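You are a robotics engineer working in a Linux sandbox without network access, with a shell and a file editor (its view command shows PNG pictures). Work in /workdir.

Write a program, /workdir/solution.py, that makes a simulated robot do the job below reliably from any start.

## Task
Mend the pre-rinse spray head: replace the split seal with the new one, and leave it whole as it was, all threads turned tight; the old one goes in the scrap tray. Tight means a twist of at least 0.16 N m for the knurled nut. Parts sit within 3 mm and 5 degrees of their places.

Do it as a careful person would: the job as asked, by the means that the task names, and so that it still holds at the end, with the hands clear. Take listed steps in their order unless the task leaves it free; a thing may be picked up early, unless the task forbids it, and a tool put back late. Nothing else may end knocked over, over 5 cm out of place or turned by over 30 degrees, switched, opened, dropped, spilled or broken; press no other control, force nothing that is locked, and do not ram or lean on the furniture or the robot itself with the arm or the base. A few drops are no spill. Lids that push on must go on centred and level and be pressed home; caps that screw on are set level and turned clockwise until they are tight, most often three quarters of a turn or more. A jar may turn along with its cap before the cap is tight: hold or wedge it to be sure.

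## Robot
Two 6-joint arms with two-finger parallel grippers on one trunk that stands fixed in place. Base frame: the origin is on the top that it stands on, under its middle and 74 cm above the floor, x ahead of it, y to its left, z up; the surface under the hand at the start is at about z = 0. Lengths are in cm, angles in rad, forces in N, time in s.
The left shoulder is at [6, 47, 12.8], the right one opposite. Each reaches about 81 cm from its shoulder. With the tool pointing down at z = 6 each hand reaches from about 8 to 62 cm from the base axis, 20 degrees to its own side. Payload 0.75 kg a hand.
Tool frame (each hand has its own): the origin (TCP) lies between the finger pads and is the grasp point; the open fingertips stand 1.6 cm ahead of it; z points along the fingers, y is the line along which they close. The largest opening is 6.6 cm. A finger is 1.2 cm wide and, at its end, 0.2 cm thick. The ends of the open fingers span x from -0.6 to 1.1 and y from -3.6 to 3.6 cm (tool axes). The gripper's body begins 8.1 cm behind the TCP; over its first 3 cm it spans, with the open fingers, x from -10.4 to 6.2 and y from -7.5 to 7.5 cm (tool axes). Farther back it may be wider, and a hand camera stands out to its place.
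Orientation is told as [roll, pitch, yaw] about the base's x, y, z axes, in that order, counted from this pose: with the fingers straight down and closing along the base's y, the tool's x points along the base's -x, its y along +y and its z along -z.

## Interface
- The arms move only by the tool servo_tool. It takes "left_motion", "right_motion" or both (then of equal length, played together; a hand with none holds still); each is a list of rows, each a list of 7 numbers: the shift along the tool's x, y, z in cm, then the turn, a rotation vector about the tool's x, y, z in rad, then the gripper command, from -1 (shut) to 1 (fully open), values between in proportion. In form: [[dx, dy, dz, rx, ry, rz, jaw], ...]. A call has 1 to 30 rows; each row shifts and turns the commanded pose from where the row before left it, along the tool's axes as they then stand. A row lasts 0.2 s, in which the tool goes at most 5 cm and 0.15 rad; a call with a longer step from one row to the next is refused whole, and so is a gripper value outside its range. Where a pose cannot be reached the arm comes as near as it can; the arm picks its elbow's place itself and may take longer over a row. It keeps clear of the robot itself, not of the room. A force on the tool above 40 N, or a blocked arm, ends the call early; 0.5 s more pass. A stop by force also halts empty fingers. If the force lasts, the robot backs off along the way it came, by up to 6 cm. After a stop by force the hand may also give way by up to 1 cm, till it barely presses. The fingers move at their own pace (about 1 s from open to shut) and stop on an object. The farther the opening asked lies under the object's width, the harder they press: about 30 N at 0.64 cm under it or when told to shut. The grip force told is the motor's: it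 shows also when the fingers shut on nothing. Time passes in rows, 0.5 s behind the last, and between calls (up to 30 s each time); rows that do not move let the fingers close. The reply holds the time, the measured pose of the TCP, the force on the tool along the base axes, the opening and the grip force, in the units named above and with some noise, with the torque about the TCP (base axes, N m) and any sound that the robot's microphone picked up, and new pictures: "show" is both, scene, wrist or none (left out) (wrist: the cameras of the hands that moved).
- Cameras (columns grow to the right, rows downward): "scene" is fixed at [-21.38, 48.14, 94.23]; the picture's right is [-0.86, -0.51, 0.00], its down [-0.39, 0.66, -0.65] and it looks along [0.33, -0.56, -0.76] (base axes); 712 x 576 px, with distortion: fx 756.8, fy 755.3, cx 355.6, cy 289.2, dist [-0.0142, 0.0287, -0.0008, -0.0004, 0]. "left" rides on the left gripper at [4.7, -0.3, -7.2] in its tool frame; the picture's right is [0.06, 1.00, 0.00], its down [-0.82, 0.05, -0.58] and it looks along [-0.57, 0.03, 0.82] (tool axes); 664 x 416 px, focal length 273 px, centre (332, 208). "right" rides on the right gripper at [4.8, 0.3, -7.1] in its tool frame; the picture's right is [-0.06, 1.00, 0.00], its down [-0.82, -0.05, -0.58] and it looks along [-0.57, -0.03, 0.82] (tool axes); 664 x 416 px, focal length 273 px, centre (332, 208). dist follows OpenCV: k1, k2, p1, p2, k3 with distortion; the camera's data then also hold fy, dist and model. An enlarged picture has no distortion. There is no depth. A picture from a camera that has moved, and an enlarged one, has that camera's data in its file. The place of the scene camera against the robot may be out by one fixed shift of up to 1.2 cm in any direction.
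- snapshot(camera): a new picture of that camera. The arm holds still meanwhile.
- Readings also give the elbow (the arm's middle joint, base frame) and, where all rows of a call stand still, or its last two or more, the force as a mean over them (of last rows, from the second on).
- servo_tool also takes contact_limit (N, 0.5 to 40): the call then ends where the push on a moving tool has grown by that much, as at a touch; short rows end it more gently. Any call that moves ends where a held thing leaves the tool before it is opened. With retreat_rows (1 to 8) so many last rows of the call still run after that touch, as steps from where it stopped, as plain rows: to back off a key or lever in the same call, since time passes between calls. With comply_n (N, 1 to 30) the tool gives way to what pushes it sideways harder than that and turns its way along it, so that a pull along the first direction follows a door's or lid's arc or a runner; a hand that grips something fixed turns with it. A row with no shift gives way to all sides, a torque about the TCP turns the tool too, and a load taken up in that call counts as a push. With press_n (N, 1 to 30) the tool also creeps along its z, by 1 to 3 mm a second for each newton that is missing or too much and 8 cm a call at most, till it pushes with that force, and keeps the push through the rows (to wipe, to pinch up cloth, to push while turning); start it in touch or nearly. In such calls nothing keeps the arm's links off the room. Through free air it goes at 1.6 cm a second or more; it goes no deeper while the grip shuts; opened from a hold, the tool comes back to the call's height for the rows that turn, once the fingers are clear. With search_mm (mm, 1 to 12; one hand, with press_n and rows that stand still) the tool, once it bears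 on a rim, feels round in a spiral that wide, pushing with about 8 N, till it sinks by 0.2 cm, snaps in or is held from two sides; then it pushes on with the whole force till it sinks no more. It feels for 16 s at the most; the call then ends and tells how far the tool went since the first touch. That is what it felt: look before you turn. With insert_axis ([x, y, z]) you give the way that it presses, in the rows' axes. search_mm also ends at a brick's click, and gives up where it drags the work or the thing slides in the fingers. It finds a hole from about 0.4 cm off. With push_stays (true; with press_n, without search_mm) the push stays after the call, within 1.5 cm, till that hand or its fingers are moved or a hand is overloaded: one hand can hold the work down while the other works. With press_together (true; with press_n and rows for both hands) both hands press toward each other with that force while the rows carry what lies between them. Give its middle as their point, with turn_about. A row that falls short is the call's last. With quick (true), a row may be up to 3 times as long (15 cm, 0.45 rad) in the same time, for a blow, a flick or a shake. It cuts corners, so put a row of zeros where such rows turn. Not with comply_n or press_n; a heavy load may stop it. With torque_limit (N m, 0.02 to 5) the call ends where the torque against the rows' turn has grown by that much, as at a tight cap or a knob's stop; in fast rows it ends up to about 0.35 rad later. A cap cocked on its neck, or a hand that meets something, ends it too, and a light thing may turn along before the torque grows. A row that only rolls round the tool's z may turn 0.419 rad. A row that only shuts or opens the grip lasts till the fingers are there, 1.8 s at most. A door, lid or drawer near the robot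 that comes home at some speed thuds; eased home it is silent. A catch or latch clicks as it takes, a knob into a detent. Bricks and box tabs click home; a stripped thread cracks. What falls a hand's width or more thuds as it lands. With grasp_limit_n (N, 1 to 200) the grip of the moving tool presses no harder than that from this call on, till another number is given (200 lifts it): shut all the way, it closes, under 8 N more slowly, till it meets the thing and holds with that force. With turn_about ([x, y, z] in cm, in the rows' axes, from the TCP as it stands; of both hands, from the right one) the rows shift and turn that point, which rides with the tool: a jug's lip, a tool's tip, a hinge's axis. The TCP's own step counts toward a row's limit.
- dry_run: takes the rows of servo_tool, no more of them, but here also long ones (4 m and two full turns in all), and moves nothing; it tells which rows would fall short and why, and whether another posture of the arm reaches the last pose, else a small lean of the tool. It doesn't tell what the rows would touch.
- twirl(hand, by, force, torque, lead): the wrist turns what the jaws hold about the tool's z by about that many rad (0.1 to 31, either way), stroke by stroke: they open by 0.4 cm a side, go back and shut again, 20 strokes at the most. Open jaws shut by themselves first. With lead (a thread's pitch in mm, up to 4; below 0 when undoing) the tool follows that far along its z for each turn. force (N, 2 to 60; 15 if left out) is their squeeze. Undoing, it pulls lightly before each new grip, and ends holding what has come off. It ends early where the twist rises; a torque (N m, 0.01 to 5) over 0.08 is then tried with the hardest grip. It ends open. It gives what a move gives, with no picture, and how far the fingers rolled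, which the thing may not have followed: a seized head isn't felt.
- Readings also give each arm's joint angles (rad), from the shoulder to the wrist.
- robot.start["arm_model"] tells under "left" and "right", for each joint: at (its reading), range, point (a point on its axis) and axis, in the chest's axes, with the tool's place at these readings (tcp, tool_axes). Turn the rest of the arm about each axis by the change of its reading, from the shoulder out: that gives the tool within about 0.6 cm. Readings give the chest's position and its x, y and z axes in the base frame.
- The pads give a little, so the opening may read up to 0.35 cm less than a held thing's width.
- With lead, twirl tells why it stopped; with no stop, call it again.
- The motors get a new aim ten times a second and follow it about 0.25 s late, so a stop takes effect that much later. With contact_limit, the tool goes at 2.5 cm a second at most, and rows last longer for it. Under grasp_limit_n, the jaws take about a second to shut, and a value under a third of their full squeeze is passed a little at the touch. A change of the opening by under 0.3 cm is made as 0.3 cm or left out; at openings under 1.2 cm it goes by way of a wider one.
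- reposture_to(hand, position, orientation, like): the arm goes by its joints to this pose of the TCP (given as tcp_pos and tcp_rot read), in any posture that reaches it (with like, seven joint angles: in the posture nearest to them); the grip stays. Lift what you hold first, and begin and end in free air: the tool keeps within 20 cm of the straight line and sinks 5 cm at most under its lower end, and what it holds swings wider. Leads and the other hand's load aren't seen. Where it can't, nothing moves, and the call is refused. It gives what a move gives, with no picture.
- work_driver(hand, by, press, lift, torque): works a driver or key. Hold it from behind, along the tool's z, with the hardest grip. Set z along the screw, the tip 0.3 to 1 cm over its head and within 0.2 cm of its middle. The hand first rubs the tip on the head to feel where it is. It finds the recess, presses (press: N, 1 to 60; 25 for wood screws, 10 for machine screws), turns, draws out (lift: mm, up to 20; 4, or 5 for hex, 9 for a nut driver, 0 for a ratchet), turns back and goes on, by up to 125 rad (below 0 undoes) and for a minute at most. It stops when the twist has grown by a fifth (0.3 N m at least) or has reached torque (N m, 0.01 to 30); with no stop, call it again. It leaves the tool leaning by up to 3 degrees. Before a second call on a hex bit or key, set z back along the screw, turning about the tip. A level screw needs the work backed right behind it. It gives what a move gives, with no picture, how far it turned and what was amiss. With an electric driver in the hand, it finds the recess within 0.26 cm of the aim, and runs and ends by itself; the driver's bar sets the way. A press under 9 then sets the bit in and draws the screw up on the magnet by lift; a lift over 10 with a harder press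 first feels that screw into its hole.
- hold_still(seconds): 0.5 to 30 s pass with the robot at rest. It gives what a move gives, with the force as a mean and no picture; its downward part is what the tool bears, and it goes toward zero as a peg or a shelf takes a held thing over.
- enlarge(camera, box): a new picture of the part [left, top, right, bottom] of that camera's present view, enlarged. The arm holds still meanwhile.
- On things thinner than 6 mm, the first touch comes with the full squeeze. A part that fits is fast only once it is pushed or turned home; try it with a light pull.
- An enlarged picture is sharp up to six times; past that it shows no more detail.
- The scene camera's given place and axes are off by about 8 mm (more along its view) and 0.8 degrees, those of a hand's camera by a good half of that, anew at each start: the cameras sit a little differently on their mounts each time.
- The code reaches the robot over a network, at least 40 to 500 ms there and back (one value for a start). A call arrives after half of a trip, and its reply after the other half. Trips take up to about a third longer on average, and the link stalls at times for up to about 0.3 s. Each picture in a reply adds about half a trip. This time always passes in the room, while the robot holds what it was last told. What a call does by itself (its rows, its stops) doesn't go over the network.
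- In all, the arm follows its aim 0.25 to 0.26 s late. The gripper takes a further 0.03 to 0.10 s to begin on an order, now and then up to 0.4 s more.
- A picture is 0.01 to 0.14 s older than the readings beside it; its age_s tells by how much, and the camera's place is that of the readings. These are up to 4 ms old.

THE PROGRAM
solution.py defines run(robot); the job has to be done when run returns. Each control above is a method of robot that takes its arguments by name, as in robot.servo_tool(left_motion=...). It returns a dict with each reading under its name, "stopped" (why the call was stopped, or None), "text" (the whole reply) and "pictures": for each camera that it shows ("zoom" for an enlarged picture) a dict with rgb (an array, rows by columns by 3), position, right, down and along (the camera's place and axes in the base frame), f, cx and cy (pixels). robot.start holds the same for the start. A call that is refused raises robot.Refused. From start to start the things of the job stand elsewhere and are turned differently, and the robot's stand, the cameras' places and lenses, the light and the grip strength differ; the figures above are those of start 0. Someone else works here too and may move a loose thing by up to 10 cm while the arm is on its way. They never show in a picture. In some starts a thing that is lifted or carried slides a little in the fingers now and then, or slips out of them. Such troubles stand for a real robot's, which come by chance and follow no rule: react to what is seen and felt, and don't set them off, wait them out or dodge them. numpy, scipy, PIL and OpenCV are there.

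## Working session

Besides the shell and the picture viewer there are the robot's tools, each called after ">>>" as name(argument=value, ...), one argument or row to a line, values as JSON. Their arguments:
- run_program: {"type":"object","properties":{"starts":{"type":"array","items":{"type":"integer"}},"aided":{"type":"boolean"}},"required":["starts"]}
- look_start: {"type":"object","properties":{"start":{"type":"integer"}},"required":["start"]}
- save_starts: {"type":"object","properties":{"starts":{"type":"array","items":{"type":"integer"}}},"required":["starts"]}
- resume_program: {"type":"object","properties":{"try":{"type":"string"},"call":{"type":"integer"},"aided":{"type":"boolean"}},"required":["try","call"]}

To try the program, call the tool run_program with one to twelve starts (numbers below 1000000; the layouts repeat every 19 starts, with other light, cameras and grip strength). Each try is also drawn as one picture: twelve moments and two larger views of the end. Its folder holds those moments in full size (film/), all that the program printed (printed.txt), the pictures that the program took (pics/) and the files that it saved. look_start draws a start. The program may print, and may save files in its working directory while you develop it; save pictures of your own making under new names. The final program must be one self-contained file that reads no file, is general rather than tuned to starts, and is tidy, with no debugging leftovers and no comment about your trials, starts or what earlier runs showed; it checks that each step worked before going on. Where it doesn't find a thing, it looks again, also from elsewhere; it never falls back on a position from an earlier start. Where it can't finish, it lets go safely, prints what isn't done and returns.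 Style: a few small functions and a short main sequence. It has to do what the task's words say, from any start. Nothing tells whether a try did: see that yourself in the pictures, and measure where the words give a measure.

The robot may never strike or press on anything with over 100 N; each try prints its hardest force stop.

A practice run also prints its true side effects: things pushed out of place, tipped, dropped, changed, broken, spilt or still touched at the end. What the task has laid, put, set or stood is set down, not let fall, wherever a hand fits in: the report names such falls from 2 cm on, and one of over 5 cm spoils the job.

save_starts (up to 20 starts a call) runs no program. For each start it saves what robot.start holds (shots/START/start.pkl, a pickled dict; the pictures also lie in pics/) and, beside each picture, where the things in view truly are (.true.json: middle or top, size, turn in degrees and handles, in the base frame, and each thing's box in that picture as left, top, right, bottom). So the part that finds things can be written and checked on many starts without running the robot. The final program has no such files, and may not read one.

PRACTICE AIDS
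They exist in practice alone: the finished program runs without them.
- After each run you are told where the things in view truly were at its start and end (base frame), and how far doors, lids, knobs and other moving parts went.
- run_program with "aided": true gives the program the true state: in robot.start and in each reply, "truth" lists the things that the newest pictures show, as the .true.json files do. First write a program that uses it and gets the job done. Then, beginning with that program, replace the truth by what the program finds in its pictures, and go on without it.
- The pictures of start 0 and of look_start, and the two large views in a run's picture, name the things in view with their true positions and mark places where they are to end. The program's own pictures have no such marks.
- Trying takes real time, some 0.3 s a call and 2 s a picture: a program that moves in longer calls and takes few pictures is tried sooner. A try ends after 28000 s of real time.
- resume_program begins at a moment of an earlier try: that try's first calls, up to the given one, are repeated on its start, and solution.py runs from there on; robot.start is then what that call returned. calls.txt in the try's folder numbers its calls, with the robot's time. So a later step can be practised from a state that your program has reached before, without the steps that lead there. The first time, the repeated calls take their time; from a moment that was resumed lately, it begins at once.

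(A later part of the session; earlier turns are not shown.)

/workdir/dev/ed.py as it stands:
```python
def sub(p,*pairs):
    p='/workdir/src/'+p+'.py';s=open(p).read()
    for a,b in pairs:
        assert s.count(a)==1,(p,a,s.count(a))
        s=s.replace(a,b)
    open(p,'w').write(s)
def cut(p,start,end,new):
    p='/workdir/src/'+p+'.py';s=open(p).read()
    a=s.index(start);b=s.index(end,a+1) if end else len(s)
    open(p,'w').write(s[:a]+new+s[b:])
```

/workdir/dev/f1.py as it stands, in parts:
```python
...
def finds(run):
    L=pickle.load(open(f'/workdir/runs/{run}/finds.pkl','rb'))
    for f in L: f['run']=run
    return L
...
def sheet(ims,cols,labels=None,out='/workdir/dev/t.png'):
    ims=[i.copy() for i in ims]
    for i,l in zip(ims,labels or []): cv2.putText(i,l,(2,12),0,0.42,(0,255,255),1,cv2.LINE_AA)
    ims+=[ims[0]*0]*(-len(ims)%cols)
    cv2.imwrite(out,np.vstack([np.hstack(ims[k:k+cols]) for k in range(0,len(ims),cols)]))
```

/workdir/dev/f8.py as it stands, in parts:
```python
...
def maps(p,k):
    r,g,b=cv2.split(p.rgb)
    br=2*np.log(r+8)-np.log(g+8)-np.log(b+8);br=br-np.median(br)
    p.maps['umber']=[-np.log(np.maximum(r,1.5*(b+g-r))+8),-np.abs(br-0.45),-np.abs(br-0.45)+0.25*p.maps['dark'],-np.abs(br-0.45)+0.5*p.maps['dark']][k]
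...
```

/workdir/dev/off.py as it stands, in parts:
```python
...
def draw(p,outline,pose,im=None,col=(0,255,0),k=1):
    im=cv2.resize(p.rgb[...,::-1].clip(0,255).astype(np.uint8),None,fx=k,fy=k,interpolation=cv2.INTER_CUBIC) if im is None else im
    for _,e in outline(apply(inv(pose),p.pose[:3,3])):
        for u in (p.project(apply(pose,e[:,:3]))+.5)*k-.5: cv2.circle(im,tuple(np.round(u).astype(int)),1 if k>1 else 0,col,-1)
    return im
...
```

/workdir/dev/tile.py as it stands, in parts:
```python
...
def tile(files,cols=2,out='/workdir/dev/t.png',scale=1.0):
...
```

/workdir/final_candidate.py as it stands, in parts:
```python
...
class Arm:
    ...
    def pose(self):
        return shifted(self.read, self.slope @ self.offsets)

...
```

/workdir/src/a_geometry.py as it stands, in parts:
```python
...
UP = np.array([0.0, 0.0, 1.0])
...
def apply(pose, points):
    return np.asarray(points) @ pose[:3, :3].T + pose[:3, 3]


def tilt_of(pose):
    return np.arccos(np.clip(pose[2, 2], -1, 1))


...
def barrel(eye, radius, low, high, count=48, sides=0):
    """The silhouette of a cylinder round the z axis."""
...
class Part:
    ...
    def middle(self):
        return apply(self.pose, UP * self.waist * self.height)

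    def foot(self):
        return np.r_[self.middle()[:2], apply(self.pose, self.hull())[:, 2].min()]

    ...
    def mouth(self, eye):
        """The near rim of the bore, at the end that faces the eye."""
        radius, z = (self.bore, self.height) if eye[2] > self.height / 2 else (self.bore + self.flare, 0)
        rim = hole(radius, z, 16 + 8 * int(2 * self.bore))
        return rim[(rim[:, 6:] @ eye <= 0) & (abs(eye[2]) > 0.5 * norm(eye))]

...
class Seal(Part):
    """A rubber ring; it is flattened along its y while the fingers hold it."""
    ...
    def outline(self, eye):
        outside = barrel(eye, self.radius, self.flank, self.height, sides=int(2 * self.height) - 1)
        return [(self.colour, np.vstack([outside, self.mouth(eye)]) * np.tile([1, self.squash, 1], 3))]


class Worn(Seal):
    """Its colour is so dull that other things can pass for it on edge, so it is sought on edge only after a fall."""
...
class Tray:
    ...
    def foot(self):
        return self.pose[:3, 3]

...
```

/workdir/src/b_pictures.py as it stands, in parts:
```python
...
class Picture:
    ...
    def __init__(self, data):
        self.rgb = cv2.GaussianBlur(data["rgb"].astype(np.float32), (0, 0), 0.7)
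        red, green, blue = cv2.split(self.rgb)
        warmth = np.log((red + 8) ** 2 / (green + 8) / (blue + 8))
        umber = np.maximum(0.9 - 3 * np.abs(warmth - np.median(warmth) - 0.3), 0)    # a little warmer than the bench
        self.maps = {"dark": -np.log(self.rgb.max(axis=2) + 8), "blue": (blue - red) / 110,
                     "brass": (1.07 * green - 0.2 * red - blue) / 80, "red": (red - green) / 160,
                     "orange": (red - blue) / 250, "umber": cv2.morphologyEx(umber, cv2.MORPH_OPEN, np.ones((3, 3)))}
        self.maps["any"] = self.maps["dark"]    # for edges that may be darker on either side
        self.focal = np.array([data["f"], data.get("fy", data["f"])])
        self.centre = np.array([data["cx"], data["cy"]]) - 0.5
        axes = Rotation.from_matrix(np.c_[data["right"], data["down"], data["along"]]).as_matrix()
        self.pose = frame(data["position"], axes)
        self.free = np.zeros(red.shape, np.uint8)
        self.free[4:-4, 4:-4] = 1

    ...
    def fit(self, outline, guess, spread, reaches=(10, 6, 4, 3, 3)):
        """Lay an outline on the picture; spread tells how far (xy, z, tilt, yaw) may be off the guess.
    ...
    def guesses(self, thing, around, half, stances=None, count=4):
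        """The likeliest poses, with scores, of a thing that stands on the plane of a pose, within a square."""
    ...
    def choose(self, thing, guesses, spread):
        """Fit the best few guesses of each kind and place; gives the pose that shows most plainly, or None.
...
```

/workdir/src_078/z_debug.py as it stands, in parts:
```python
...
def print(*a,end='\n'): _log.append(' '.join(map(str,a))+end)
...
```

```bash
cd /workdir && sed -n 241,470p src/d_bench.py; cat dev/f14.py
```

```text
                self.put_in_tray(arm, part)
            else:
                self.fit_on(arm, part)
        raise GiveUp(f"the {part.name} won't stay in its place")

    def approach(self, arm, part, fitted):
        """Come down close over a part, measuring on the way; gives the tool's pose for the grasp."""
        choice = self.best_grasp(arm, part)
        part.tries.append((part.pose, part.grasp(*choice)))
        if self.where(part) is self.head:
            part.pose = self.head.pose @ frame(UP * (part.pose[2, 3] if part.play else part.seat))
        clear = UP * (part.top() + TIP + 0.6 - part.grasp(*choice)[2, 3])
        for above in (clear,) if fitted else (clear + UP * 3, clear):
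            arm.travel(shifted(part.grasp(*choice), above))
            arm.settle(shifted(part.grasp(*choice), above), 0.15, 0.3)
            if fitted:
                self.register(arm)
            elif not self.sight(arm, part, 2):
                raise Retry(f"the {part.name} is no longer under the hand")
        arm.settle(shifted(part.grasp(*choice), clear), height=0.3)
        return part.grasp(*choice)

    def pick(self, arm, part):
        fitted = self.fitted(part)
        grasp = self.approach(arm, part, fitted)
        if arm.creep(grasp, step=0.35):
            arm.move(shifted(arm.pose, UP * 0.2), wrist=False)
        elif arm.pose[2, 3] < grasp[2, 3] - 0.1:
            arm.move(grasp, wrist=False)
        try:
            arm.take(part, fitted)
        except Retry:
            part.misses.append(part.pose)
            if part is self.old and part.moved:    # it isn't on the head after all
                part.pose = level(part.middle(), 0)
            raise
        self.lift(arm, part, fitted)

    def lift(self, arm, part, fitted):
        """Take a gripped part up from the bench, or draw it off the stud."""
        if not fitted:
            arm.move(arm.pose @ frame(-UP * 2.5), pace=1.2)
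            arm.rise()
        elif arm.creep(shifted(arm.pose, UP * (STUD_TOP + 0.8 - part.pose[2, 3])), step=0.6):
            arm.open_to(part.opening)
            if part is self.nut:
                self.unscrew(4)
            raise Retry(f"the {part.name} is stuck on the stud")

    def set_down(self, arm, part, place, yaw=0.0):
        """Lower the part till it rests on a place, and let go."""
        target = arm.laying_at(place, yaw)
        arm.travel(shifted(target, UP * 3))
        arm.settle(shifted(target, UP * 1.2), 0.3, 0.3, 0.03)
        arm.creep(target, beyond=0.15)
        self.release(arm, part)

    def release(self, arm, part):
        """Ease off, so that no fingertip drags as it opens, let go and draw the fingers clear."""
        around = arm.pose
        arm.move(shifted(around, UP * 0.12), wrist=False)
        arm.open_to(part.opening)
        arm.move(shifted(around, UP * (part.top() + TIP + 1 - around[2, 3])), wrist=False, pace=1)

    def lay_down(self, arm, part, arms):
        """Lay a part on the bench where these arms reach it, once the hand's camera shows the place bare."""
        place, yaw = self.free_place(arm, arms)
        self.taken.append((level(place, 0), 0, 0, 2, 1))    # not to be chosen again, unless all goes well
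        arm.travel(hover(place, yaw=yaw))
        picture, points = arm.look(), square(place, part.radius + 1, 0.5)
        if (picture.bare(points, place) | (picture.read(picture.free, picture.project(points), 0) == 0)).mean() < 0.93:
            raise Retry(f"the place for the {part.name} isn't free")
        self.set_down(arm, part, place, yaw)
        self.taken.pop()

    def carry_low(self, arm, place):
        """Come down as soon as the way to a place is clear, and keep what is held close over the bench."""
        way = [hover(each, LOW) for each in np.linspace(arm.pose[:3, 3], place, 25)]
        hand = hand_points(arm.width)
        crowded = crowding(np.array([apply(pose, hand) for pose in way[:-1]]), self.blocks(arm.load), 2)
        arm.travel(way[np.flatnonzero(np.r_[1, crowded])[-1]])
        arm.settle(way[-1], 0.4, 0.5, 0.04, 3)

    def put_in_tray(self, arm, part):
        for _ in range(3):
            self.carry_low(arm, self.tray.foot())
            self.follow(arm, self.tray)
        self.set_down(arm, part, self.tray.foot() + UP * (self.tray.floor + 0.4))    # no fingertip may drag the tray

    def fit_on(self, arm, part):
        """Line the part up with the stud, lower it to its seat and let go. Where it catches, feel for the way."""
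        def at(height):
            return arm.carrying_to(self.head.pose @ frame(UP * height))

        def lower(start, end, **options):
            arm.look()
            arm.settle(at(start), 0.05, 0.3)
            return arm.creep(at(end), **options)

        def caught():
            return arm.pose[2, 3] - at(part.seat + part.play)[2, 3] > 0.35

        arm.travel(self.head.pose @ hover((PAD, 0)))
        arm.look()
        if abs(slant(arm.held)) > ASKEW:
            raise Retry(f"the {part.name} sits askew in the fingers")
        arm.settle(at(STUD_TOP + 0.8), 0.15, 0.3)
        if part.entry == STUD_TOP or not lower(STUD_TOP + 0.6, part.entry + 0.8):
            lower(part.entry + 0.6, part.seat + part.play, beyond=0.6)
        for width in (3, 5):
            if caught():
                arm.press(8, search_mm=width)
        if caught():
            arm.move(at(STUD_TOP + 1), wrist=False, pace=0.6)
            raise Retry(f"the {part.name} caught above its seat")
        self.release(arm, part)

    def press_ring(self):
        """Press on the bumper ring's rim with the fingertips till it snaps home."""
        ring = self.ring
        self.bring(ring, self.head)
        arm, rim = self.at_head(ring.radius + ring.bore - 0.3), hover((PAD, 0), ring.seat + ring.height + TIP)
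        for above in (1.0, 0.5):
            arm.settle(shifted(self.head.pose @ rim, UP * above), 0.06, 0.15)
        for force in (6, 14, 22, 27, 30):
            if not self.snapped():
                arm.press(force)
        arm.send([0, 0, 5, 0, 0, 0], pace=1)
        if not self.snapped():
            raise Retry("the ring didn't snap home")

    def snapped(self):
        return self.sounds[-1:] == ["snap"]

    # ------------------------------------------------------------ the nut
    def take_nut(self, arm, yaw):
        """Grip the nut's drum with the hand turned to this yaw; tells how far the nut stands above its seat."""
        nut = self.nut
        arm.open_to(nut.opening)
        arm.roll(heading(inv(self.head.pose) @ arm.pose) - yaw + 1e-6, pace=0.4)
        if not self.see_fitted(self.register(arm), nut):
            raise Retry("the nut isn't to be seen on the stud")
        target = self.head.pose @ hover((0, 0), nut.pose[2, 3] + nut.collar + TIP + 0.2, yaw) @ frame((-0.1, 0, 0))
        arm.settle(target, 0.08, 0.2, 0.04, 6)
        arm.shut_on(nut, nut.least)
        return nut.pose[2, 3] - nut.seat

    def unscrew(self, strokes=16):
        """Turn the nut out of its thread; lifting it shows whether that was enough."""
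        arm = self.at_head(self.nut.opening)
        for _ in range(strokes):
            self.take_nut(arm, -STROKE / 2)
            arm.roll(-STROKE)
        arm.open_to(self.nut.opening)
        arm.roll(STROKE / 2)

    def tighten(self):
        """Run the nut down in long strokes till it meets the face, then turn it on till it is tight."""
        self.bring(self.nut, self.head)
        arm, friction = self.at_head(self.nut.opening), []
        for _ in range(30):
            rise = self.take_nut(arm, STROKE / 2)
            if arm.roll(STROKE, torque_limit=0.12) > STROKE - 0.2 or rise > 0.25:
                friction.append(arm.twist())
            elif self.snug(arm, TWIST + np.clip(np.median(friction or [0.1]), 0.03, 0.2)):
                return arm.open_to(self.nut.opening)
        raise GiveUp("the nut doesn't come tight")

    def snug(self, arm, needed):
        """Turn the nut on in small steps; tells if two readings running showed the twist that is needed."""
        self.take_nut(arm, STROKE / 4)
        twists = [0.0]
        while len(twists) < 25 and min(twists[-2:]) < needed:
            arm.roll(0.06)
            twists.append(arm.twist())
        return min(twists[-2:]) >= needed

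    # ------------------------------------------------------------ finishing
    def check(self):
        """See that the split seal still lies in the tray and that the head is whole."""
        self.bring(self.old, self.tray)
        picture = self.register(self.at_head(6.6))
        for part in (self.ring, self.nut):
            if not self.see_fitted(picture, part) or part.pose[2, 3] > part.seat + 0.3:
                raise Retry(f"the {part.name} doesn't show in its place")
        if not self.snapped():
            self.press_ring()

    def clear(self):
        """Lay down whatever is still held and take the hands away."""
        for arm in self.arms:
            for step in (lambda: arm.load and self.lay_down(arm, arm.load, [arm]), arm.park):
                with suppress(GiveUp, ValueError, self.robot.Refused):
                    persist(step)


def persist(step, *things):
    """Take a step, and begin it afresh where it goes amiss."""
    for _ in range(12):
        try:
            return step(*things)
        except Retry as trouble:
            print(f"Again, since {trouble}.")
    raise GiveUp("the same step went amiss again and again")


def run(robot):
    bench = Bench(robot)
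    steps = [("find the things", bench.survey), ("undo the nut", bench.unscrew)]
    steps += [(f"take off the {part.name}", bench.bring, part) for part in (bench.nut, bench.ring, bench.face)]
    steps += [("scrap the split seal", bench.bring, bench.old, bench.tray)]
    steps += [(f"fit the {part.name}", bench.bring, part, bench.head) for part in (bench.new, bench.face)]
    steps += [("fit the bumper ring", bench.press_ring), ("fit and tighten the nut", bench.tighten),
              ("check the work", bench.check)]
    try:
        while steps:
            persist(*steps[0][1:])
            steps.pop(0)
        print("The spray head is mended.")
    except (GiveUp, ValueError, robot.Refused) as trouble:
        print(f"Stopped, since {trouble}. Not done: {', '.join(step[0] for step in steps)}.")
    bench.clear()
from dev.f1 import *
from multiprocessing import Pool
from collections import Counter
edge=Seal("split seal","umber",1.8,1.21,0.9,7.0,7.8,0.4)
def remap(p,peak=float(os.environ.get('PEAK',0.3)),k=int(os.environ.get('K',3))):
    r,g,b=cv2.split(p.rgb);w=np.log((r+8)**2/(g+8)/(b+8))
    m=np.maximum(peak-np.abs(w-np.median(w)-peak),-float(os.environ.get('O',0)))
    p.maps['umber']=cv2.morphologyEx(m,cv2.MORPH_OPEN,np.ones((k,k)))*float(os.environ.get('G',1.5))
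def one(run):
    out=[];cv2.setNumThreads(1)
    for f in finds(run):
        around,half,rests=f['args']
        if f['name']=='split seal' and f['raw'] is not None:
            try:p=pic(f)
            except KeyError: continue
            t=old;t.squash=f['squash'];sp=(f['spread'] or [(0.3,0.015)])[0]

            G=p.guesses(t,around,half,t.rests if rests else None)
            q=p.choose(t,G,lambda g:sp if sp[1]>.07 else (0.3,0.015) if g[2,2]>0.9 else (0.05,0.03))
            m=0 if q is None else p.fit(t.outline,q,(0.5,*sp,0.2),(2,))[1]
            tl=lambda q:None if q is None else int(round(np.degrees(tilt_of(q))/90)*90)
            d=None if q is None or f['result'] is None else round(float(norm((apply(q,UP*t.height/2)-apply(f['result'],UP*t.height/2))[:2])),2)
            out.append((run,f['n'],bool(rests),tl(f['result']),tl(q),d,round(float(m),2)))
    return out
if __name__=='__main__':
    runs=[os.path.basename(r) for pat in sys.argv[1:] for r in sorted(glob.glob(f'/workdir/runs/{pat}*')) if os.path.exists(r+'/finds.pkl')]
    with Pool(2) as P: R=sum(P.map(one,runs),[])
    for k,v in sorted(Counter((r[2],str(r[3]),str(r[4])) for r in R).items()): print('loose/old/new',k,v)
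    for loose in(False,True): print(np.percentile([r[5:] for r in R if r[2]==loose and r[5] is not None],[0,5,50,95,100],axis=0).T)
    print([r[:2]+r[3:] for r in R if r[2] and (r[3]!=r[4] or (r[5] or 0)>0.3)][:30])
```

```bash
cd /workdir && cat /tmp/t.py; cat runs/083_start190/log.txt | cut -c1-200 | head -80; cat dev/f1.py
```

```text
def trial(robot):
    n=int(re.search(r'find \w+ split seal \[(\d+)',open('/workdir/runs/082_start190/log.txt').read())[1])
    b=restore(robot,'082_start190',n);p=b.old
    r=robot.hold_still(seconds=.5)
    for a in b.arms: a.load=None;a.note(r);a.aim=a.read;a.jaw=-1 if a.width<1 else 1
    b.face.pose=level((21.8,-31.7),0);b.ring.pose=level((15.8,-24.3),0)
    p.fallen=p.moved=True;p.pose=level((14,0),0)
    try: persist(b.bring,p,b.tray)
    except GiveUp as e: print(e)
    finally: _log[:]=[l[:135]+'\n'*(len(l)>135) for l in _log if not re.search('held|  find|reg |fitted.*False|scrap',l)][:36]
from dev.off import *
import pickle,sys,zlib,json,glob,os
things={t.name:t for t in (nut,ring,face,old,new,tray)}
_idx={}
def index(run):
    if run not in _idx:
        _idx[run]={}
        for j in glob.glob(f'/workdir/runs/{run}/pics/*.json'):
            if 'true' in j: continue
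            d=json.load(open(j));_idx[run].setdefault(tuple(np.round(d['position'],2)),[]).append((j,d))
    return _idx[run]
def finds(run):
    L=pickle.load(open(f'/workdir/runs/{run}/finds.pkl','rb'))
    for f in L: f['run']=run
    return L
def pic(f):
    c=index(f['run'])[tuple(np.round(f['raw'],2))]
    j,d=min(c,key=lambda e:abs(int(os.path.basename(e[0]).split('_')[0])-f['n']))
    d=dict(d,rgb=cv2.imread(j[:-4]+'png')[...,::-1]);p=Picture(d);p.raw=d['rgb']
    p.pose=f['pose'];p.free=np.frombuffer(zlib.decompress(f['free']),np.uint8).reshape(p.free.shape).copy();return p
def crop(p,at,half,im=None,size=200):
    im=p.raw[...,::-1] if im is None else im;k=im.shape[1]/p.raw.shape[1]
    u=(p.project(np.array(at,float))+.5)*k-.5;r=half*p.focal[0]/norm(np.array(at)-p.pose[:3,3])*k
    M=np.array([[size/2/r,0,size/2-u[0]*size/2/r],[0,size/2/r,size/2-u[1]*size/2/r]])
    return cv2.warpAffine(np.ascontiguousarray(im),M,(size,size),flags=cv2.INTER_CUBIC)
def sheet(ims,cols,labels=None,out='/workdir/dev/t.png'):
    ims=[i.copy() for i in ims]
    for i,l in zip(ims,labels or []): cv2.putText(i,l,(2,12),0,0.42,(0,255,255),1,cv2.LINE_AA)
    ims+=[ims[0]*0]*(-len(ims)%cols)
    cv2.imwrite(out,np.vstack([np.hstack(ims[k:k+cols]) for k in range(0,len(ims),cols)]))cat: runs/083_start190/log.txt: No such file or directory
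```

```bash
cd /workdir && ls runs/083_start190 runs/082_start190 | head -40; cut -c1-170 runs/083_start190/printed.txt | head -60; cat src/z_debug.py
```

```text
runs/082_start190:
calls.txt
film
film.png
finds.pkl
log.txt
pics
printed.txt
solution.py
states.pkl

runs/083_start190:
calls.txt
film
film.png
finds.pkl
pics
printed.txt
solution.py
   grasp [-0.52  0.    0.6 ]
   sight split seal True 0.98 [12.13 -0.23 -0.91] tilt 90.4 69.0 z 15.9  true [10.7, 1.0, 1.7] tilt 90
  pick left split seal [265 421s]
   grasp [1.21 0.51 0.6 ]
   sight split seal False 0.16 [12.13 -0.23 -0.91] tilt 90.4 69.0 z 7.8  true [10.7, 1.0, 1.7] tilt 90
Again, since the split seal is no longer under the hand.
   grasp [1.21 0.51 0.6 ]
   sight split seal True 0.69 [ 6.04 -0.29  0.21] tilt 95.0 5.0 z 15.9  true [10.7, 1.0, 1.7] tilt 90
  pick left split seal [272 435s]
   grasp [0.08 0.68 0.  ]
   sight split seal False 0.5 [ 6.04 -0.29  0.21] tilt 95.0 5.0 z 8.9  true [10.7, 1.0, 1.7] tilt 90
Again, since the split seal is no longer under the hand.
   grasp [0.08 0.51 0.  ]
   sight split seal True 0.98 [11.98 -0.2  -0.71] tilt 88.1 68.0 z 16.1  true [10.7, 1.0, 1.7] tilt 90
  pick left split seal [281 449s]
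   grasp [1.19 0.51 0.6 ]
   sight split seal True 1.0 [12.18  0.12 -0.56] tilt 91.9 68.0 z 8.0  true [10.7, 1.0, 1.7] tilt 90
   sight split seal False 0.26 [12.18  0.12 -0.56] tilt 91.9 68.0 z 5.3  true [10.7, 1.0, 1.7] tilt 90
Again, since the split seal is no longer under the hand.
   grasp [-1.16 -0.51  0.  ]
   sight split seal False 0.56 [12.18  0.12 -0.56] tilt 91.9 68.0 z 16.0  true [10.7, 1.0, 1.7] tilt 90
Again, since the split seal wasn't where it was last seen.
   grasp [-0.39  0.51  1.1 ]
   sight split seal True 0.67 [ 14.94 -10.06   0.08] tilt 101.2 152.0 z 15.2  true [10.7, 1.0, 1.7] tilt 90
   grasp [ 0.03 -0.68  0.  ]
   sight split seal True 0.81 [13.45  1.07 -0.96] tilt 33.5 -5.0 z 16.0  true [10.7, 1.0, 1.7] tilt 90



# ======== debug harness (not part of the final program)
np.set_printoptions(precision=2,suppress=True,linewidth=200)
def _deg(v): return np.r_[v[:3],np.degrees(v[3:])].round(2)
_S={'n':0}
def _truth(arm,part):
    for t in arm.reply.get('truth') or []:
        if t['name']==part.name: return t
def _wrap(cls,name,after):
    f=getattr(cls,name)
    def g(self,*a,**k):
        r=f(self,*a,**k);after(self,r,*a,**k);return r
    setattr(cls,name,g)
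def _pre(cls,name,before):
    f=getattr(cls,name)
    def g(self,*a,**k):
        before(self,*a,**k);return f(self,*a,**k)
    setattr(cls,name,g)
def _tr(arm,part):
    t=_truth(arm,part)
    return '' if not t else f" true {t.get('centre')} tilt {t.get('tilt')}"
_fit=Picture.fit
def _fit2(self,*a,**k):
    r=_fit(self,*a,**k);_S['m']=max(r[1],_S['m']) if _S.get('in') else r[1];return r
Picture.fit=_fit2
_pre(Picture,'choose',lambda *a,**k:_S.update({'m':0,'in':1}))
_wrap(Picture,'choose',lambda *a,**k:_S.update({'in':0}))
def _T(): return f"[{_S['n']} {_S['t']:.0f}s]"
_wrap(Arm,'calibrate',lambda s,r:print(' calib',s.side,round(_S['m'],2),s.mount[:3,3]))
_pre(Bench,'register',lambda *a:_S.update(ms=[]))
_wrap(Picture,'fit',lambda s,r,*a,**k:_S.setdefault('ms',[]).append(r[1]) if getattr(a[0],'__self__',None).__class__ is Head else None)
_wrap(Bench,'register',lambda s,r,a:_S.get('quiet') or print('   reg',round(max(_S['ms']),2),'err',_deg(a.slope@a.offsets),'z',a.pose[2,3].round(1)))
_wrap(Bench,'sight',lambda s,r,a,t,h:print('   sight',t.name,r,round(_S['m'],2),t.foot(),'tilt',np.degrees(tilt_of(t.pose)).round(1),np.degrees(heading(t.pose)).round(),'z',a.pose[2,3].round(1),_tr(a,t)))
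_wrap(Bench,'see_fitted',lambda s,r,p,t:_S.get('quiet') or print('   fitted',t.name,r,round(_S['m'],2),_deg(gap(s.head.pose@frame(UP*t.seat),t.pose))))
def _ml(a,r,p):
    print('   held',a.load.name,round(_S['m'],2),a.held[:3,3],np.degrees(a.held[:2,2]),'w',a.width,'bel',apply(a.pose@a.held,UP*a.load.height/2),_tr(a,a.load))
_wrap(Arm,'measure_load',_ml)
_wrap(Arm,'creep',lambda a,r,t,**k:print('   creep',r,_deg(gap(t,a.pose))[:3],'F',a.reply[a.side+'_force']))
_wrap(Arm,'shut_on',lambda a,r,p,l:_S.get('quiet') or print('   shut',a.width,a.reply[a.side+'_grasp_force']))
_wrap(Bench,'survey',lambda s,r:print('survey',_T(),s.head.pose[:2,3],np.degrees(heading(s.head.pose)).round(1),'tray',s.tray.pose[:2,3],'seal',s.new.pose[:2,3]))
_wrap(Bench,'best_grasp',lambda s,r,a,p:np.abs(r).max()>0.1 and print('   grasp',np.round(r,2)))
_wrap(Bench,'free_place',lambda s,r,p,a:print('   place',*r))
for _n in('pick','lay_down','put_in_tray','fit_on','find'):
    _pre(Bench,_n,lambda s,a,p,*x,_n=_n:print(' ',_n,a.side,p.name,_T()))
_pre(Bench,'take_nut',lambda s,*a:_S.update(quiet=1))
def _tn(s,r,a,y):
    _S['quiet']=0;t=_truth(a,s.nut);print(f'({r:.2f}',end=') ')
_wrap(Bench,'take_nut',_tn)
_wrap(Arm,'twist',lambda a,r:(_S.update(tw=r),print(f'{r:.2f}',end=' ')))
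_wrap(Arm,'press',lambda a,r,f,**k:print('   press',f,k,a.pose[:3,3],a.reply[a.side+'_force'],a.reply['stopped']))
_wrap(Bench,'tighten',lambda s,r:print('\n tight',round(_S['tw'],2),_T()))
import builtins as _b, atexit
_log=[]
def print(*a,end='\n'): _log.append(' '.join(map(str,a))+end)
_run=run
def run(robot):
    try: _run(robot)
    finally:
        txt=''.join(_log);open('log.txt','w').write(txt)
        keep=[l[:80] for l in re.sub('(Again|Stopped), s','\n\\1, s',txt).split('\n') if l.startswith(('The ','Again','Stopped'))]
        _b.print('\n'.join([k for i,k in enumerate(keep) if k not in keep[:i]][-6:]))
import pickle as _pk
class _Proxy:
    def __init__(s,r): s._r=r;s.start=r.start;s.Refused=r.Refused
    def __getattr__(s,k):
        f=getattr(s._r,k)
        def g(**a):
            _S['n']+=1;r=f(**a);_S['t']=r.get('clock',0);_S['truth']=r.get('truth')
            for sd in('left','right'):
                if sd+'_motion' in a:
                    m=np.array(a[sd+'_motion']);_H.append(f"     {_T()} {sd} {len(m)} rows {m[:,:6].sum(0)} jaw {m[-1,6]:.2f} -> {r[sd+'_tcp_pos']} F {r[sd+'_force']} w {r[sd+'_grip_width']} {(r['stopped'] or '')[:70]}")
            if r.get('stopped') and not {'torque_limit','search_mm'}&a.keys(): print('\n'.join(['   STOP']+_H[-5:]))
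            snd=[r['heard']] if 'heard' in r else [l for l in r['text'].split('\n') if 'heard' in l.lower()]
            if snd: print('   SOUND',_T(),snd)
            return r
        return g
_states={};_H=[]
def _dump(b,*a):
    _states[_S['n']]=_pk.dumps(dict(poses=[t.pose for t in (b.head,b.tray,*b.parts)],taken=b.taken,
      arms=[{k:(v.name if k=='load' and v else {x:y for x,y in v.items() if x!='pictures'} if k=='reply' else v) for k,v in vars(m).items() if k!='robot'} for m in b.arms]))
    _S['ov']=vars(b.overview)
for _n in('pick','lay_down','put_in_tray','fit_on','find','unscrew','tighten'): _pre(Bench,_n,_dump)
def restore(robot,folder,n):
    st,ov,start=_pk.load(open(f'/workdir/runs/{folder}/states.pkl','rb'));d=_pk.loads(st[n])
    now=robot.start;robot.start=start;b=Bench(robot);robot.start=now;_S['n']=n
    for t,p in zip((b.head,b.tray,*b.parts),d['poses']):t.pose=p
    b.taken=d.get('taken',[]);b.overview=Picture.__new__(Picture);vars(b.overview).update(ov)
    for m,v in zip(b.arms,d['arms']):
        vars(m).update(v);m.sounds=b.sounds;m.load=next((p for p in b.parts if p.name==v['load']),None)
    return b
_run2=run
def run(robot):
    global _run
    robot=_Proxy(robot);_S['t']=0
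    if 'trial' in globals():
        try: trial(robot)
        finally: _b.print(''.join(_log))
        return
    try: _run2(robot)
    finally: _pk.dump((_states,_S.get('ov'),dict(robot.start)),open('states.pkl','wb'))

import zlib as _z
_finds=[];_init=Picture.__init__
def _init2(p,d): _init(p,d);p._raw=list(d['position']);p._truth=_S.get('truth')
Picture.__init__=_init2
_pre(Picture,'guesses',lambda p,thing,around,half,*a,**k:_S.update(args=(around,half,bool(a))))
def _keep(p,r,thing,guesses,spread):
    _finds.append(dict(n=_S['n'],name=thing.name,raw=getattr(p,'_raw',None),pose=p.pose,free=_z.compress(p.free.tobytes()),args=_S['args'],
        spread=[spread(g) for _,g in guesses[:1]],
        squash=getattr(thing,'squash',1),result=r,truth=[t for t in getattr(p,'_truth',None) or [] if t['name']==thing.name]))
_wrap(Picture,'choose',_keep)
_run3=run
def run(robot):
    try: _run3(robot)
    finally: _pk.dump(_finds,open('finds.pkl','wb'))
```

```bash
cd /workdir && cat dev/off.py; cat > dev/f15.py <<'E'
from dev.f1 import *
import sys
MODE=sys.argv[1]
def remap(p,pc):
    r,g,b=cv2.split(p.rgb);w=np.log((r+8)**2/(g+8)/(b+8))
    u=np.maximum(0.9-3*np.abs(w-np.percentile(w,pc)-0.3),0)
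    p.maps['umber']=cv2.morphologyEx(u,cv2.MORPH_OPEN,np.ones((3,3)))
t=Worn("split seal","umber",1.8,1.21,0.9,7.0,7.8,0.4);t.fallen=True;t.pose=np.eye(4)
if 's' in MODE:
    def outline(self, eye):
        outside = barrel(eye, self.radius, self.flank, self.height, sides=int(2 * self.height) + 1)
        return [(self.colour, np.vstack([outside, self.mouth(eye)]) * np.tile([1, self.squash, 1], 3))]
    Seal.outline=outline
ims=[];labs=[]
for f in finds('083_start190'):
    if f['name']!='split seal' or f['raw'] is None: continue
    try:p=pic(f)
    except KeyError: continue
    if 'p' in MODE: remap(p,25)
    around,half,rests=f['args'];sp=(f['spread'] or [(0.3,0.015)])[0]
    G=p.guesses(t,around,half,t.rests)
    q=p.choose(t,G,lambda g:sp)
    m=0 if q is None else p.fit(t.outline,q,(0.5,*sp,0.2),(2,))[1]
    if q is not None: t.pose=q
    print(f['n'],half,sp,None if f['result'] is None else apply(f['result'],UP*.45).round(1),'->',None if q is None else (t.middle().round(1),t.foot()[2].round(1),np.degrees(tilt_of(q)).round()),round(m,2))
E
for m in x p s ps; do echo == $m; python3 -m dev.f15 $m; done
```

```text
import sys;sys.path.insert(0,'/workdir')
exec(''.join(open(f'/workdir/src/{f}.py').read() for f in('a_geometry','b_pictures')))
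from dev.geo import load
from dev.tile import tile
from dev.shots import *
np.set_printoptions(precision=2,suppress=True,linewidth=200)
_src=open('/workdir/src/d_bench.py').read();_a=_src.index('self.new = (')+11;_b=_src.index('))\n',_a)+2

nut,ring,face,old,new=eval(_src[_a:_b])
tray=Tray();head=Head()
def draw(p,outline,pose,im=None,col=(0,255,0),k=1):
    im=cv2.resize(p.rgb[...,::-1].clip(0,255).astype(np.uint8),None,fx=k,fy=k,interpolation=cv2.INTER_CUBIC) if im is None else im
    for _,e in outline(apply(inv(pose),p.pose[:3,3])):
        for u in (p.project(apply(pose,e[:,:3]))+.5)*k-.5: cv2.circle(im,tuple(np.round(u).astype(int)),1 if k>1 else 0,col,-1)
    return im
old.pose=np.eye(4)
== x
265 13 (0.6, 0.25) [12.1 -0.2  0.9] -> (array([12.1, -0.2,  0.9]), np.float64(-0.9), np.float64(90.0)) 1.0
268 2 (0.6, 0.25) None -> None 0
272 13 (0.05, 0.03) [ 6.  -0.3  2. ] -> (array([5.2, 1.7, 1.8]), np.float64(-0.0), np.float64(93.0)) 0.65
277 2 (0.6, 0.25) None -> (array([5.2, 0.5, 2.6]), np.float64(0.8), np.float64(77.0)) 0.62
281 13 (0.6, 0.25) [12.  -0.2  1.1] -> (array([12. , -0.2,  1.1]), np.float64(-0.7), np.float64(88.0)) 1.0
286 2 (0.6, 0.25) [12.2  0.1  1.3] -> (array([12.2,  0.1,  1.3]), np.float64(-0.6), np.float64(92.0)) 1.0
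289 2 (0.6, 0.25) None -> None 0
294 13 (0.6, 0.25) None -> (array([ 2.1, -4. ,  1.9]), np.float64(0.1), np.float64(110.0)) 0.67
302 22 (0.6, 0.25) [20.7  1.5  1.3] -> (array([20.7,  1.5,  1.3]), np.float64(-0.5), np.float64(96.0)) 0.96
310 13 (0.6, 0.25) [ 14.9 -10.1   1.9] -> (array([ 14.9, -10.1,   1.9]), np.float64(0.1), np.float64(101.0)) 0.69
320 13 (0.6, 0.25) [13.4  1.1  0.4] -> (array([13.4,  1.1,  0.4]), np.float64(-1.0), np.float64(33.0)) 0.8
== p
265 13 (0.6, 0.25) [12.1 -0.2  0.9] -> (array([18.9, -5.7,  1.9]), np.float64(0.0), np.float64(108.0)) 0.88
268 2 (0.6, 0.25) None -> (array([12.6, -0.1,  3. ]), np.float64(1.2), np.float64(90.0)) 0.81
272 13 (0.05, 0.03) [ 6.  -0.3  2. ] -> None 0
277 2 (0.6, 0.25) None -> (array([5.1, 0.9, 2.3]), np.float64(0.4), np.float64(80.0)) 0.62
281 13 (0.6, 0.25) [12.  -0.2  1.1] -> (array([12. , -0.2,  1.4]), np.float64(-0.4), np.float64(88.0)) 1.0
286 2 (0.6, 0.25) [12.2  0.1  1.3] -> (array([12.2,  0.1,  1.3]), np.float64(-0.5), np.float64(92.0)) 1.0
289 2 (0.6, 0.25) None -> (array([12.3,  0. ,  2.4]), np.float64(0.5), np.float64(92.0)) 0.83
294 13 (0.6, 0.25) None -> (array([ 2.6, -5.8,  1.1]), np.float64(-0.8), np.float64(99.0)) 0.69
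302 22 (0.6, 0.25) [20.7  1.5  1.3] -> (array([20.8,  1.8,  1.3]), np.float64(-0.5), np.float64(96.0)) 0.94
310 13 (0.6, 0.25) [ 14.9 -10.1   1.9] -> (array([ 14.9, -10.1,   1.9]), np.float64(0.1), np.float64(101.0)) 0.69
320 13 (0.6, 0.25) [13.4  1.1  0.4] -> (array([ 26.4, -10.5,   1.6]), np.float64(-0.2), np.float64(73.0)) 0.67
== s
265 13 (0.6, 0.25) [12.1 -0.2  0.9] -> (array([12. , -0.2,  1.1]), np.float64(-0.7), np.float64(91.0)) 1.0
268 2 (0.6, 0.25) None -> None 0
272 13 (0.05, 0.03) [ 6.  -0.3  2. ] -> None 0
277 2 (0.6, 0.25) None -> None 0
281 13 (0.6, 0.25) [12.  -0.2  1.1] -> (array([12. , -0.2,  1.4]), np.float64(-0.4), np.float64(88.0)) 0.96
286 2 (0.6, 0.25) [12.2  0.1  1.3] -> (array([12.2,  0.1,  1.3]), np.float64(-0.5), np.float64(92.0)) 1.0
289 2 (0.6, 0.25) None -> None 0
294 13 (0.6, 0.25) None -> None 0
302 22 (0.6, 0.25) [20.7  1.5  1.3] -> (array([22. ,  5.2,  1.7]), np.float64(-0.1), np.float64(95.0)) 0.92
310 13 (0.6, 0.25) [ 14.9 -10.1   1.9] -> (array([ 15., -10.,   2.]), np.float64(0.1), np.float64(101.0)) 0.65
320 13 (0.6, 0.25) [13.4  1.1  0.4] -> (array([27.1, -6.7,  1.9]), np.float64(0.1), np.float64(81.0)) 0.77
== ps
265 13 (0.6, 0.25) [12.1 -0.2  0.9] -> (array([12. , -0.2,  1.2]), np.float64(-0.6), np.float64(90.0)) 0.98
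268 2 (0.6, 0.25) None -> (array([12.2,  0.1,  1.5]), np.float64(-0.3), np.float64(92.0)) 0.98
272 13 (0.05, 0.03) [ 6.  -0.3  2. ] -> None 0
277 2 (0.6, 0.25) None -> None 0
281 13 (0.6, 0.25) [12.  -0.2  1.1] -> (array([12. , -0.2,  1.5]), np.float64(-0.3), np.float64(89.0)) 1.0
286 2 (0.6, 0.25) [12.2  0.1  1.3] -> (array([12.1,  0.1,  1.4]), np.float64(-0.4), np.float64(92.0)) 1.0
289 2 (0.6, 0.25) None -> (array([12.2,  0.1,  1.6]), np.float64(-0.2), np.float64(93.0)) 0.96
294 13 (0.6, 0.25) None -> (array([ 22.2, -11.9,   2.1]), np.float64(0.3), np.float64(80.0)) 0.63
302 22 (0.6, 0.25) [20.7  1.5  1.3] -> (array([20.8,  1.8,  1.3]), np.float64(-0.5), np.float64(96.0)) 0.87
310 13 (0.6, 0.25) [ 14.9 -10.1   1.9] -> (array([ 15., -10.,   2.]), np.float64(0.2), np.float64(101.0)) 0.67
320 13 (0.6, 0.25) [13.4  1.1  0.4] -> (array([ 26.4, -10.4,   1.6]), np.float64(-0.3), np.float64(73.0)) 0.71
```

```bash
cd /workdir && cat >> dev/f15.py <<'E'
    if f['n'] in (265,294,302,310,320,289):
        a=draw(p,t.outline,q) if q is not None else p.raw[...,::-1].copy()
        b=cv2.cvtColor((p.maps['umber']*280).clip(0,255).astype(np.uint8),cv2.COLOR_GRAY2BGR)
        ims+=[cv2.resize(np.hstack([a,b]),None,fx=.6,fy=.6,interpolation=cv2.INTER_AREA)];labs+=[str(f['n'])]
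sheet(ims,2,labs)
E
python3 -m dev.f15 ps >/dev/null
```

```text
(no output)
```

View /workdir/dev/t.png

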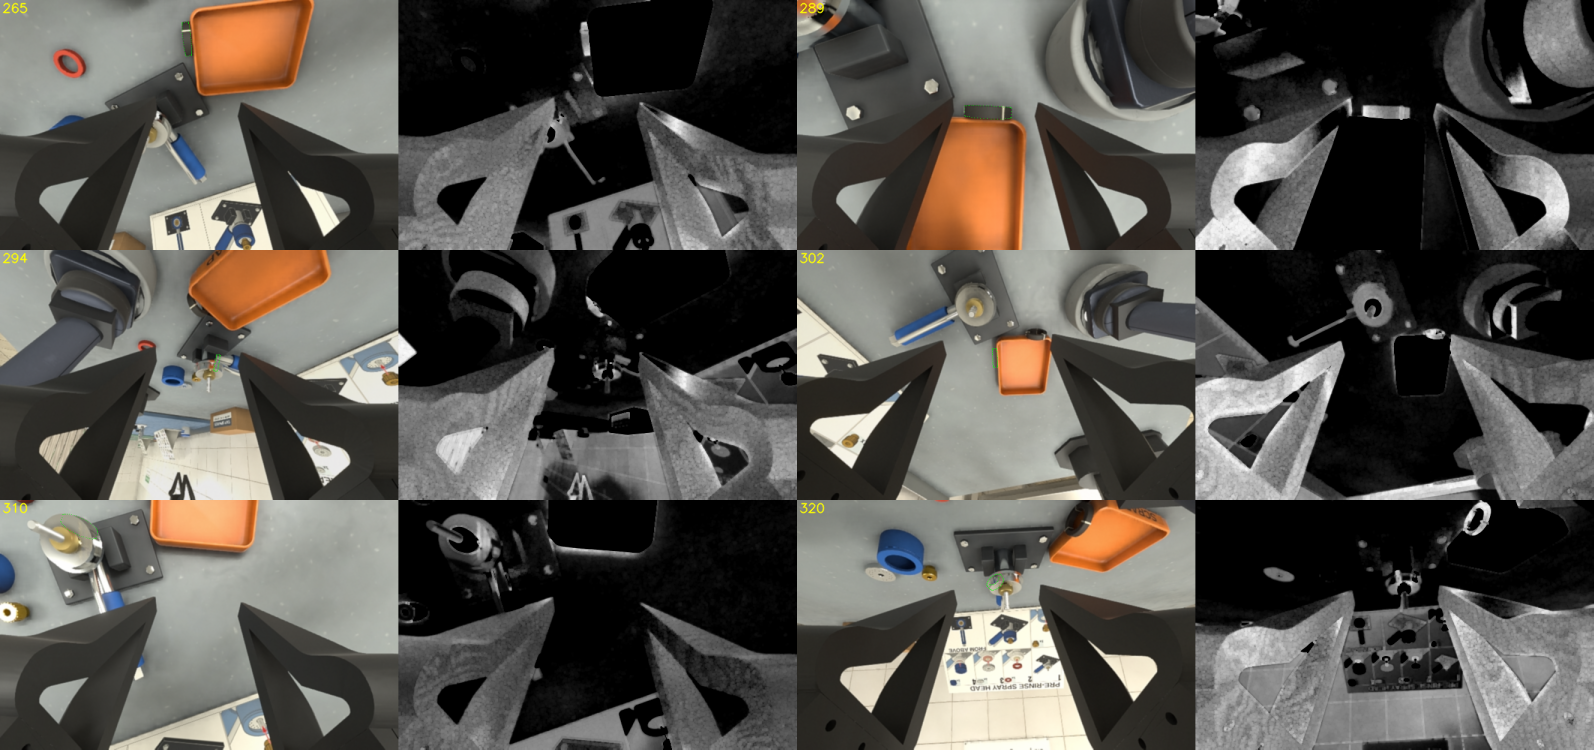

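```bash
cd /workdir && cp -r src src_083 && python3 - <<'E'
import sys;sys.path.insert(0,'/workdir/dev')
from ed import *
sub('b_pictures',("""        warmth = np.log((red + 8) ** 2 / (green + 8) / (blue + 8))
        umber = np.maximum(0.9 - 3 * np.abs(warmth - np.median(warmth) - 0.3), 0)    # a little warmer than the bench
""","""        warmth = np.log((red + 8) ** 2 / (green + 8) / (blue + 8))
        warmth -= np.percentile(warmth, 25)    # the bench is the coolest of the large things in view
        umber = np.maximum(0.9 - 3 * np.abs(warmth - 0.3), 0)
"""))
sub('a_geometry',("sides=int(2 * self.height) - 1)","sides=int(2 * self.height) + 1)"))
E
time python3 -m dev.f14 068 071 079 080 065 064 063
```

```text
loose/old/new (False, '0', '0') 263
loose/old/new (True, '0', '0') 285
loose/old/new (True, 'None', 'None') 4
[[0.   0.01 0.17 0.22 0.27]
 [0.74 0.77 0.81 0.93 1.  ]]
[[0.   0.   0.02 0.11 0.28]
 [0.65 0.76 0.87 1.   1.  ]]
[]
real	0m42.862s
user	0m54.360s
sys	0m2.373s
```

```bash
cd /workdir && cat dev/f12.py; time python3 -m dev.f12 bumper,seal 079 080 2>&1 | tail -20 | cut -c1-400
```

```text
from dev.f1 import *
from multiprocessing import Pool
from collections import Counter
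names=sys.argv[1].split(',');runs=[os.path.basename(r) for pat in sys.argv[2:] for r in sorted(glob.glob(f'/workdir/runs/{pat}*')) if os.path.exists(r+'/finds.pkl')]
def one(run):
    out=[]
    cv2.setNumThreads(1)
    for f in finds(run):
        around,half,rests=f['args']
        if any(n in f['name'] for n in names) and rests and f['raw'] is not None and around[2,3]<5 and half<30:
            try:p=pic(f)
            except KeyError: continue
            t=things[f['name']];t.squash=1
            G=p.guesses(t,around,half,t.rests);sp=(f['spread'] or [(0.3,0.015)])[0]
            q=p.choose(t,G,lambda g:sp if sp[1]>.1 else (0.3,0.015) if g[2,2]>0.9 else (0.05,0.03))
            tr=f['truth'][0] if f['truth'] else None
            tl=lambda q:None if q is None else int(round(np.degrees(tilt_of(q))/45)*45)
            d=None if q is None or f['result'] is None else round(float(norm(apply(q,UP*t.height/2)-apply(f['result'],UP*t.height/2))),1)
            out.append((run,f['n'],f['name'],tl(f['result']),tl(q),None if tr is None else int(round((tr.get('tilt') or 0)/45)*45),d))
    return out
with Pool(8) as P: R=sum(P.map(one,runs),[])
for k,v in sorted(Counter((r[2],str(r[5]),str(r[3]),str(r[4])) for r in R).items()): print('name/true/old/new',k,v)
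print([(r[0],r[1],r[3],r[4],r[6]) for r in R if r[3]!=r[4] and r[5]!=r[4] or (r[6] or 0)>0.3][:40])
name/true/old/new ('bumper ring', 'None', '0', '0') 101
name/true/old/new ('bumper ring', 'None', '90', '90') 5
name/true/old/new ('bumper ring', 'None', 'None', 'None') 2
name/true/old/new ('new seal', 'None', '0', '0') 96
name/true/old/new ('new seal', 'None', 'None', 'None') 2
name/true/old/new ('split seal', 'None', '0', '0') 81
[('079_start160', 398, 0, 0, 0.5), ('079_start160', 798, 0, 0, 0.6), ('079_start161', 367, 0, 0, 0.5), ('079_start161', 782, 0, 0, 0.7), ('079_start162', 338, 0, 0, 0.4), ('079_start162', 755, 0, 0, 0.7), ('079_start163', 738, 0, 0, 0.6), ('079_start164', 356, 0, 0, 0.5), ('079_start164', 825, 0, 0, 0.8), ('079_start165', 298, 0, 0, 0.4), ('079_start165', 676, 0, 0, 0.6), ('079_start166', 281, 0, 
real	0m58.875s
user	1m45.807s
sys	0m1.440s
```

```bash
cd /workdir && cat > dev/f16.py <<'E'
from dev.f1 import *
from multiprocessing import Pool
from collections import defaultdict
def one(run):
    out=[];cv2.setNumThreads(1)
    for f in finds(run):
        around,half,rests=f['args']
        if 'seal' in f['name'] and f['raw'] is not None and f['result'] is not None and half<30:
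            try:p=pic(f)
            except KeyError: continue
            t=things[f['name']];t.squash=f['squash'];sp=(f['spread'] or [(0.3,0.015)])[0]
            G=p.guesses(t,around,half,t.rests if rests else None)
            q=p.choose(t,G,lambda g:sp if sp[1]>.07 else (0.3,0.015) if g[2,2]>0.9 else (0.05,0.03))
            key=(f['name'],'loose' if rests else 'held/fit',sp[0],'near' if p.pose[2,3]-around[2,3]<16 else 'far')
            if q is None: out.append((key,None));continue
            m=p.fit(t.outline,q,(0.5,*sp,0.2),(2,))[1]
            out.append((key,(f['result'][2,3]-around[2,3],q[2,3]-around[2,3],norm((q-f['result'])[:2,3]),m)))
    return out
if __name__=='__main__':
    runs=[os.path.basename(r) for pat in sys.argv[1:] for r in sorted(glob.glob(f'/workdir/runs/{pat}*')) if os.path.exists(r+'/finds.pkl')]
    with Pool(2) as P: R=sum(P.map(one,runs),[])
    D=defaultdict(list)
    for k,v in R: D[k].append(v)
    for k in sorted(D):
        v=np.array([x for x in D[k] if x]);print(k,len(v),'lost',len(D[k])-len(v),'zold',np.percentile(v[:,0],[0,50,100]),'znew',np.percentile(v[:,1],[0,50,100]),'dxy',np.percentile(v[:,2],[50,100]),'m',np.percentile(v[:,3],[0,50]))
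E
python3 -m dev.f16 079 080 065
```

```text
('new seal', 'held/fit', 0.3, 'near') 150 lost 0 zold [-0.32  0.03  0.31] znew [-0.31  0.03  0.32] dxy [0.   0.01] m [0.92 1.  ]
('new seal', 'loose', 0.3, 'far') 47 lost 0 zold [-0.62 -0.33 -0.12] znew [-0.61 -0.33 -0.11] dxy [0.   0.02] m [1. 1.]
('new seal', 'loose', 0.3, 'near') 88 lost 0 zold [-0.39 -0.15 -0.02] znew [-0.39 -0.15 -0.02] dxy [0.   0.02] m [0.99 1.  ]
('split seal', 'held/fit', 0.3, 'near') 120 lost 0 zold [-0.64 -0.03  0.1 ] znew [-1.05 -0.42 -0.24] dxy [0.19 0.31] m [0.75 0.81]
('split seal', 'loose', 0.3, 'far') 85 lost 0 zold [-0.97 -0.47 -0.14] znew [-1.31 -0.94 -0.37] dxy [0.06 0.14] m [0.75 0.79]
('split seal', 'loose', 0.3, 'near') 30 lost 0 zold [-0.37 -0.23 -0.14] znew [-0.36 -0.22 -0.12] dxy [0.01 0.01] m [0.91 0.96]
```

```bash
cd /workdir && diff src_078/b_pictures.py src/b_pictures.py; diff src_078/a_geometry.py src/a_geometry.py; diff src_078/d_bench.py src/d_bench.py
```

```text
20a21,22
>         warmth -= np.percentile(warmth, 25)    # the bench is the coolest of the large things in view
>         umber = np.maximum(0.9 - 3 * np.abs(warmth - 0.3), 0)
23c25
<                      "orange": (red - blue) / 250, "umber": -np.abs(warmth - np.median(warmth) - 0.45)}
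---
>                      "orange": (red - blue) / 250, "umber": cv2.morphologyEx(umber, cv2.MORPH_OPEN, np.ones((3, 3)))}
70c72
<         drop = np.abs(drop) if colour == "any" else drop * (colour in ("dark", "umber") or profile[:, :-4] > 0)
---
>         drop = np.abs(drop) if colour == "any" else drop * (colour == "dark" or profile[:, :-4] > 0)
226,227c226,231
<         self.rests = self.stances + [self.resting(level((0, 0), 0, yaw) @ frame(axes=turn([0, tilt, 0])), np.zeros(3))
<                                      for tilt, yaw in self.tumbles]
---
> 
>     @property
>     def rests(self):
>         """All the ways in which it can lie on the origin."""
>         return self.stances + [self.resting(level((0, 0), 0, yaw) @ frame(axes=turn([0, tilt, 0])), np.zeros(3))
>                                for tilt, yaw in self.tumbles]
268c272
<         outside = barrel(eye, self.radius, self.flank, self.height, sides=int(2 * self.height) - 1)
---
>         outside = barrel(eye, self.radius, self.flank, self.height, sides=int(2 * self.height) + 1)
273c277,281
<     tumbles = ()             # on edge, too many things would pass for a ring of its dull colour
---
>     """Its colour is so dull that other things can pass for it on edge, so it is sought on edge only after a fall."""
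> 
>     @property
>     def rests(self):
>         return super().rests if self.fallen or tilt_of(self.pose) > ASKEW else self.stances
201,204c201,202
<     def free_place(self, arm, arms):
<         """A bare place near the head that these arms reach, and a yaw with room for the hand now and later."""
<         lean, choices = np.clip(slant(arm.held), -LEAN, LEAN), []
<         leans = (lean, -lean * (abs(slant(arm.held)) > 1.5 * LEAN))
---
>     def open_places(self, part, arms):
>         """The places that these arms reach and the part fits on, with costs that favour bare bench near the head."""
206a205
>         places = places[crowding(places[:, None], self.blocks(part), part.radius + 0.5) == 0]
210c209,216
<         for yaw in (0, -0.7, 0.7, -1.4, 1.4) if abs(lean) > ASKEW else (0,):
---
>         return places, cost + 2 * (np.abs(places[:, 1]) < 8)    # the middle is kept free for handing over
> 
>     def free_place(self, arm, arms):
>         """Where to lay the held part down, and at which yaw, with room for the hand now and later."""
>         lean, choices = np.clip(slant(arm.held), -LEAN, LEAN), []
>         leans = (lean, -lean * (abs(slant(arm.held)) > 1.5 * LEAN))
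>         places, cost = self.open_places(arm.load, arms)
>         for yaw in (0, -0.7, 0.7, -1.4, 1.4) if abs(lean) > ASKEW or len(arms) > 1 else (0,):
215c221
<             choices.append((total.min(), places[total.argmin()], yaw))
---
>             choices.append((total.min() + 0.2 * abs(yaw), places[total.argmin()], yaw))
232,233d237
<             elif goal is self.tray:
<                 self.put_in_tray(arm, part)
235a240,241
>             elif goal is self.tray:
>                 self.put_in_tray(arm, part)
```

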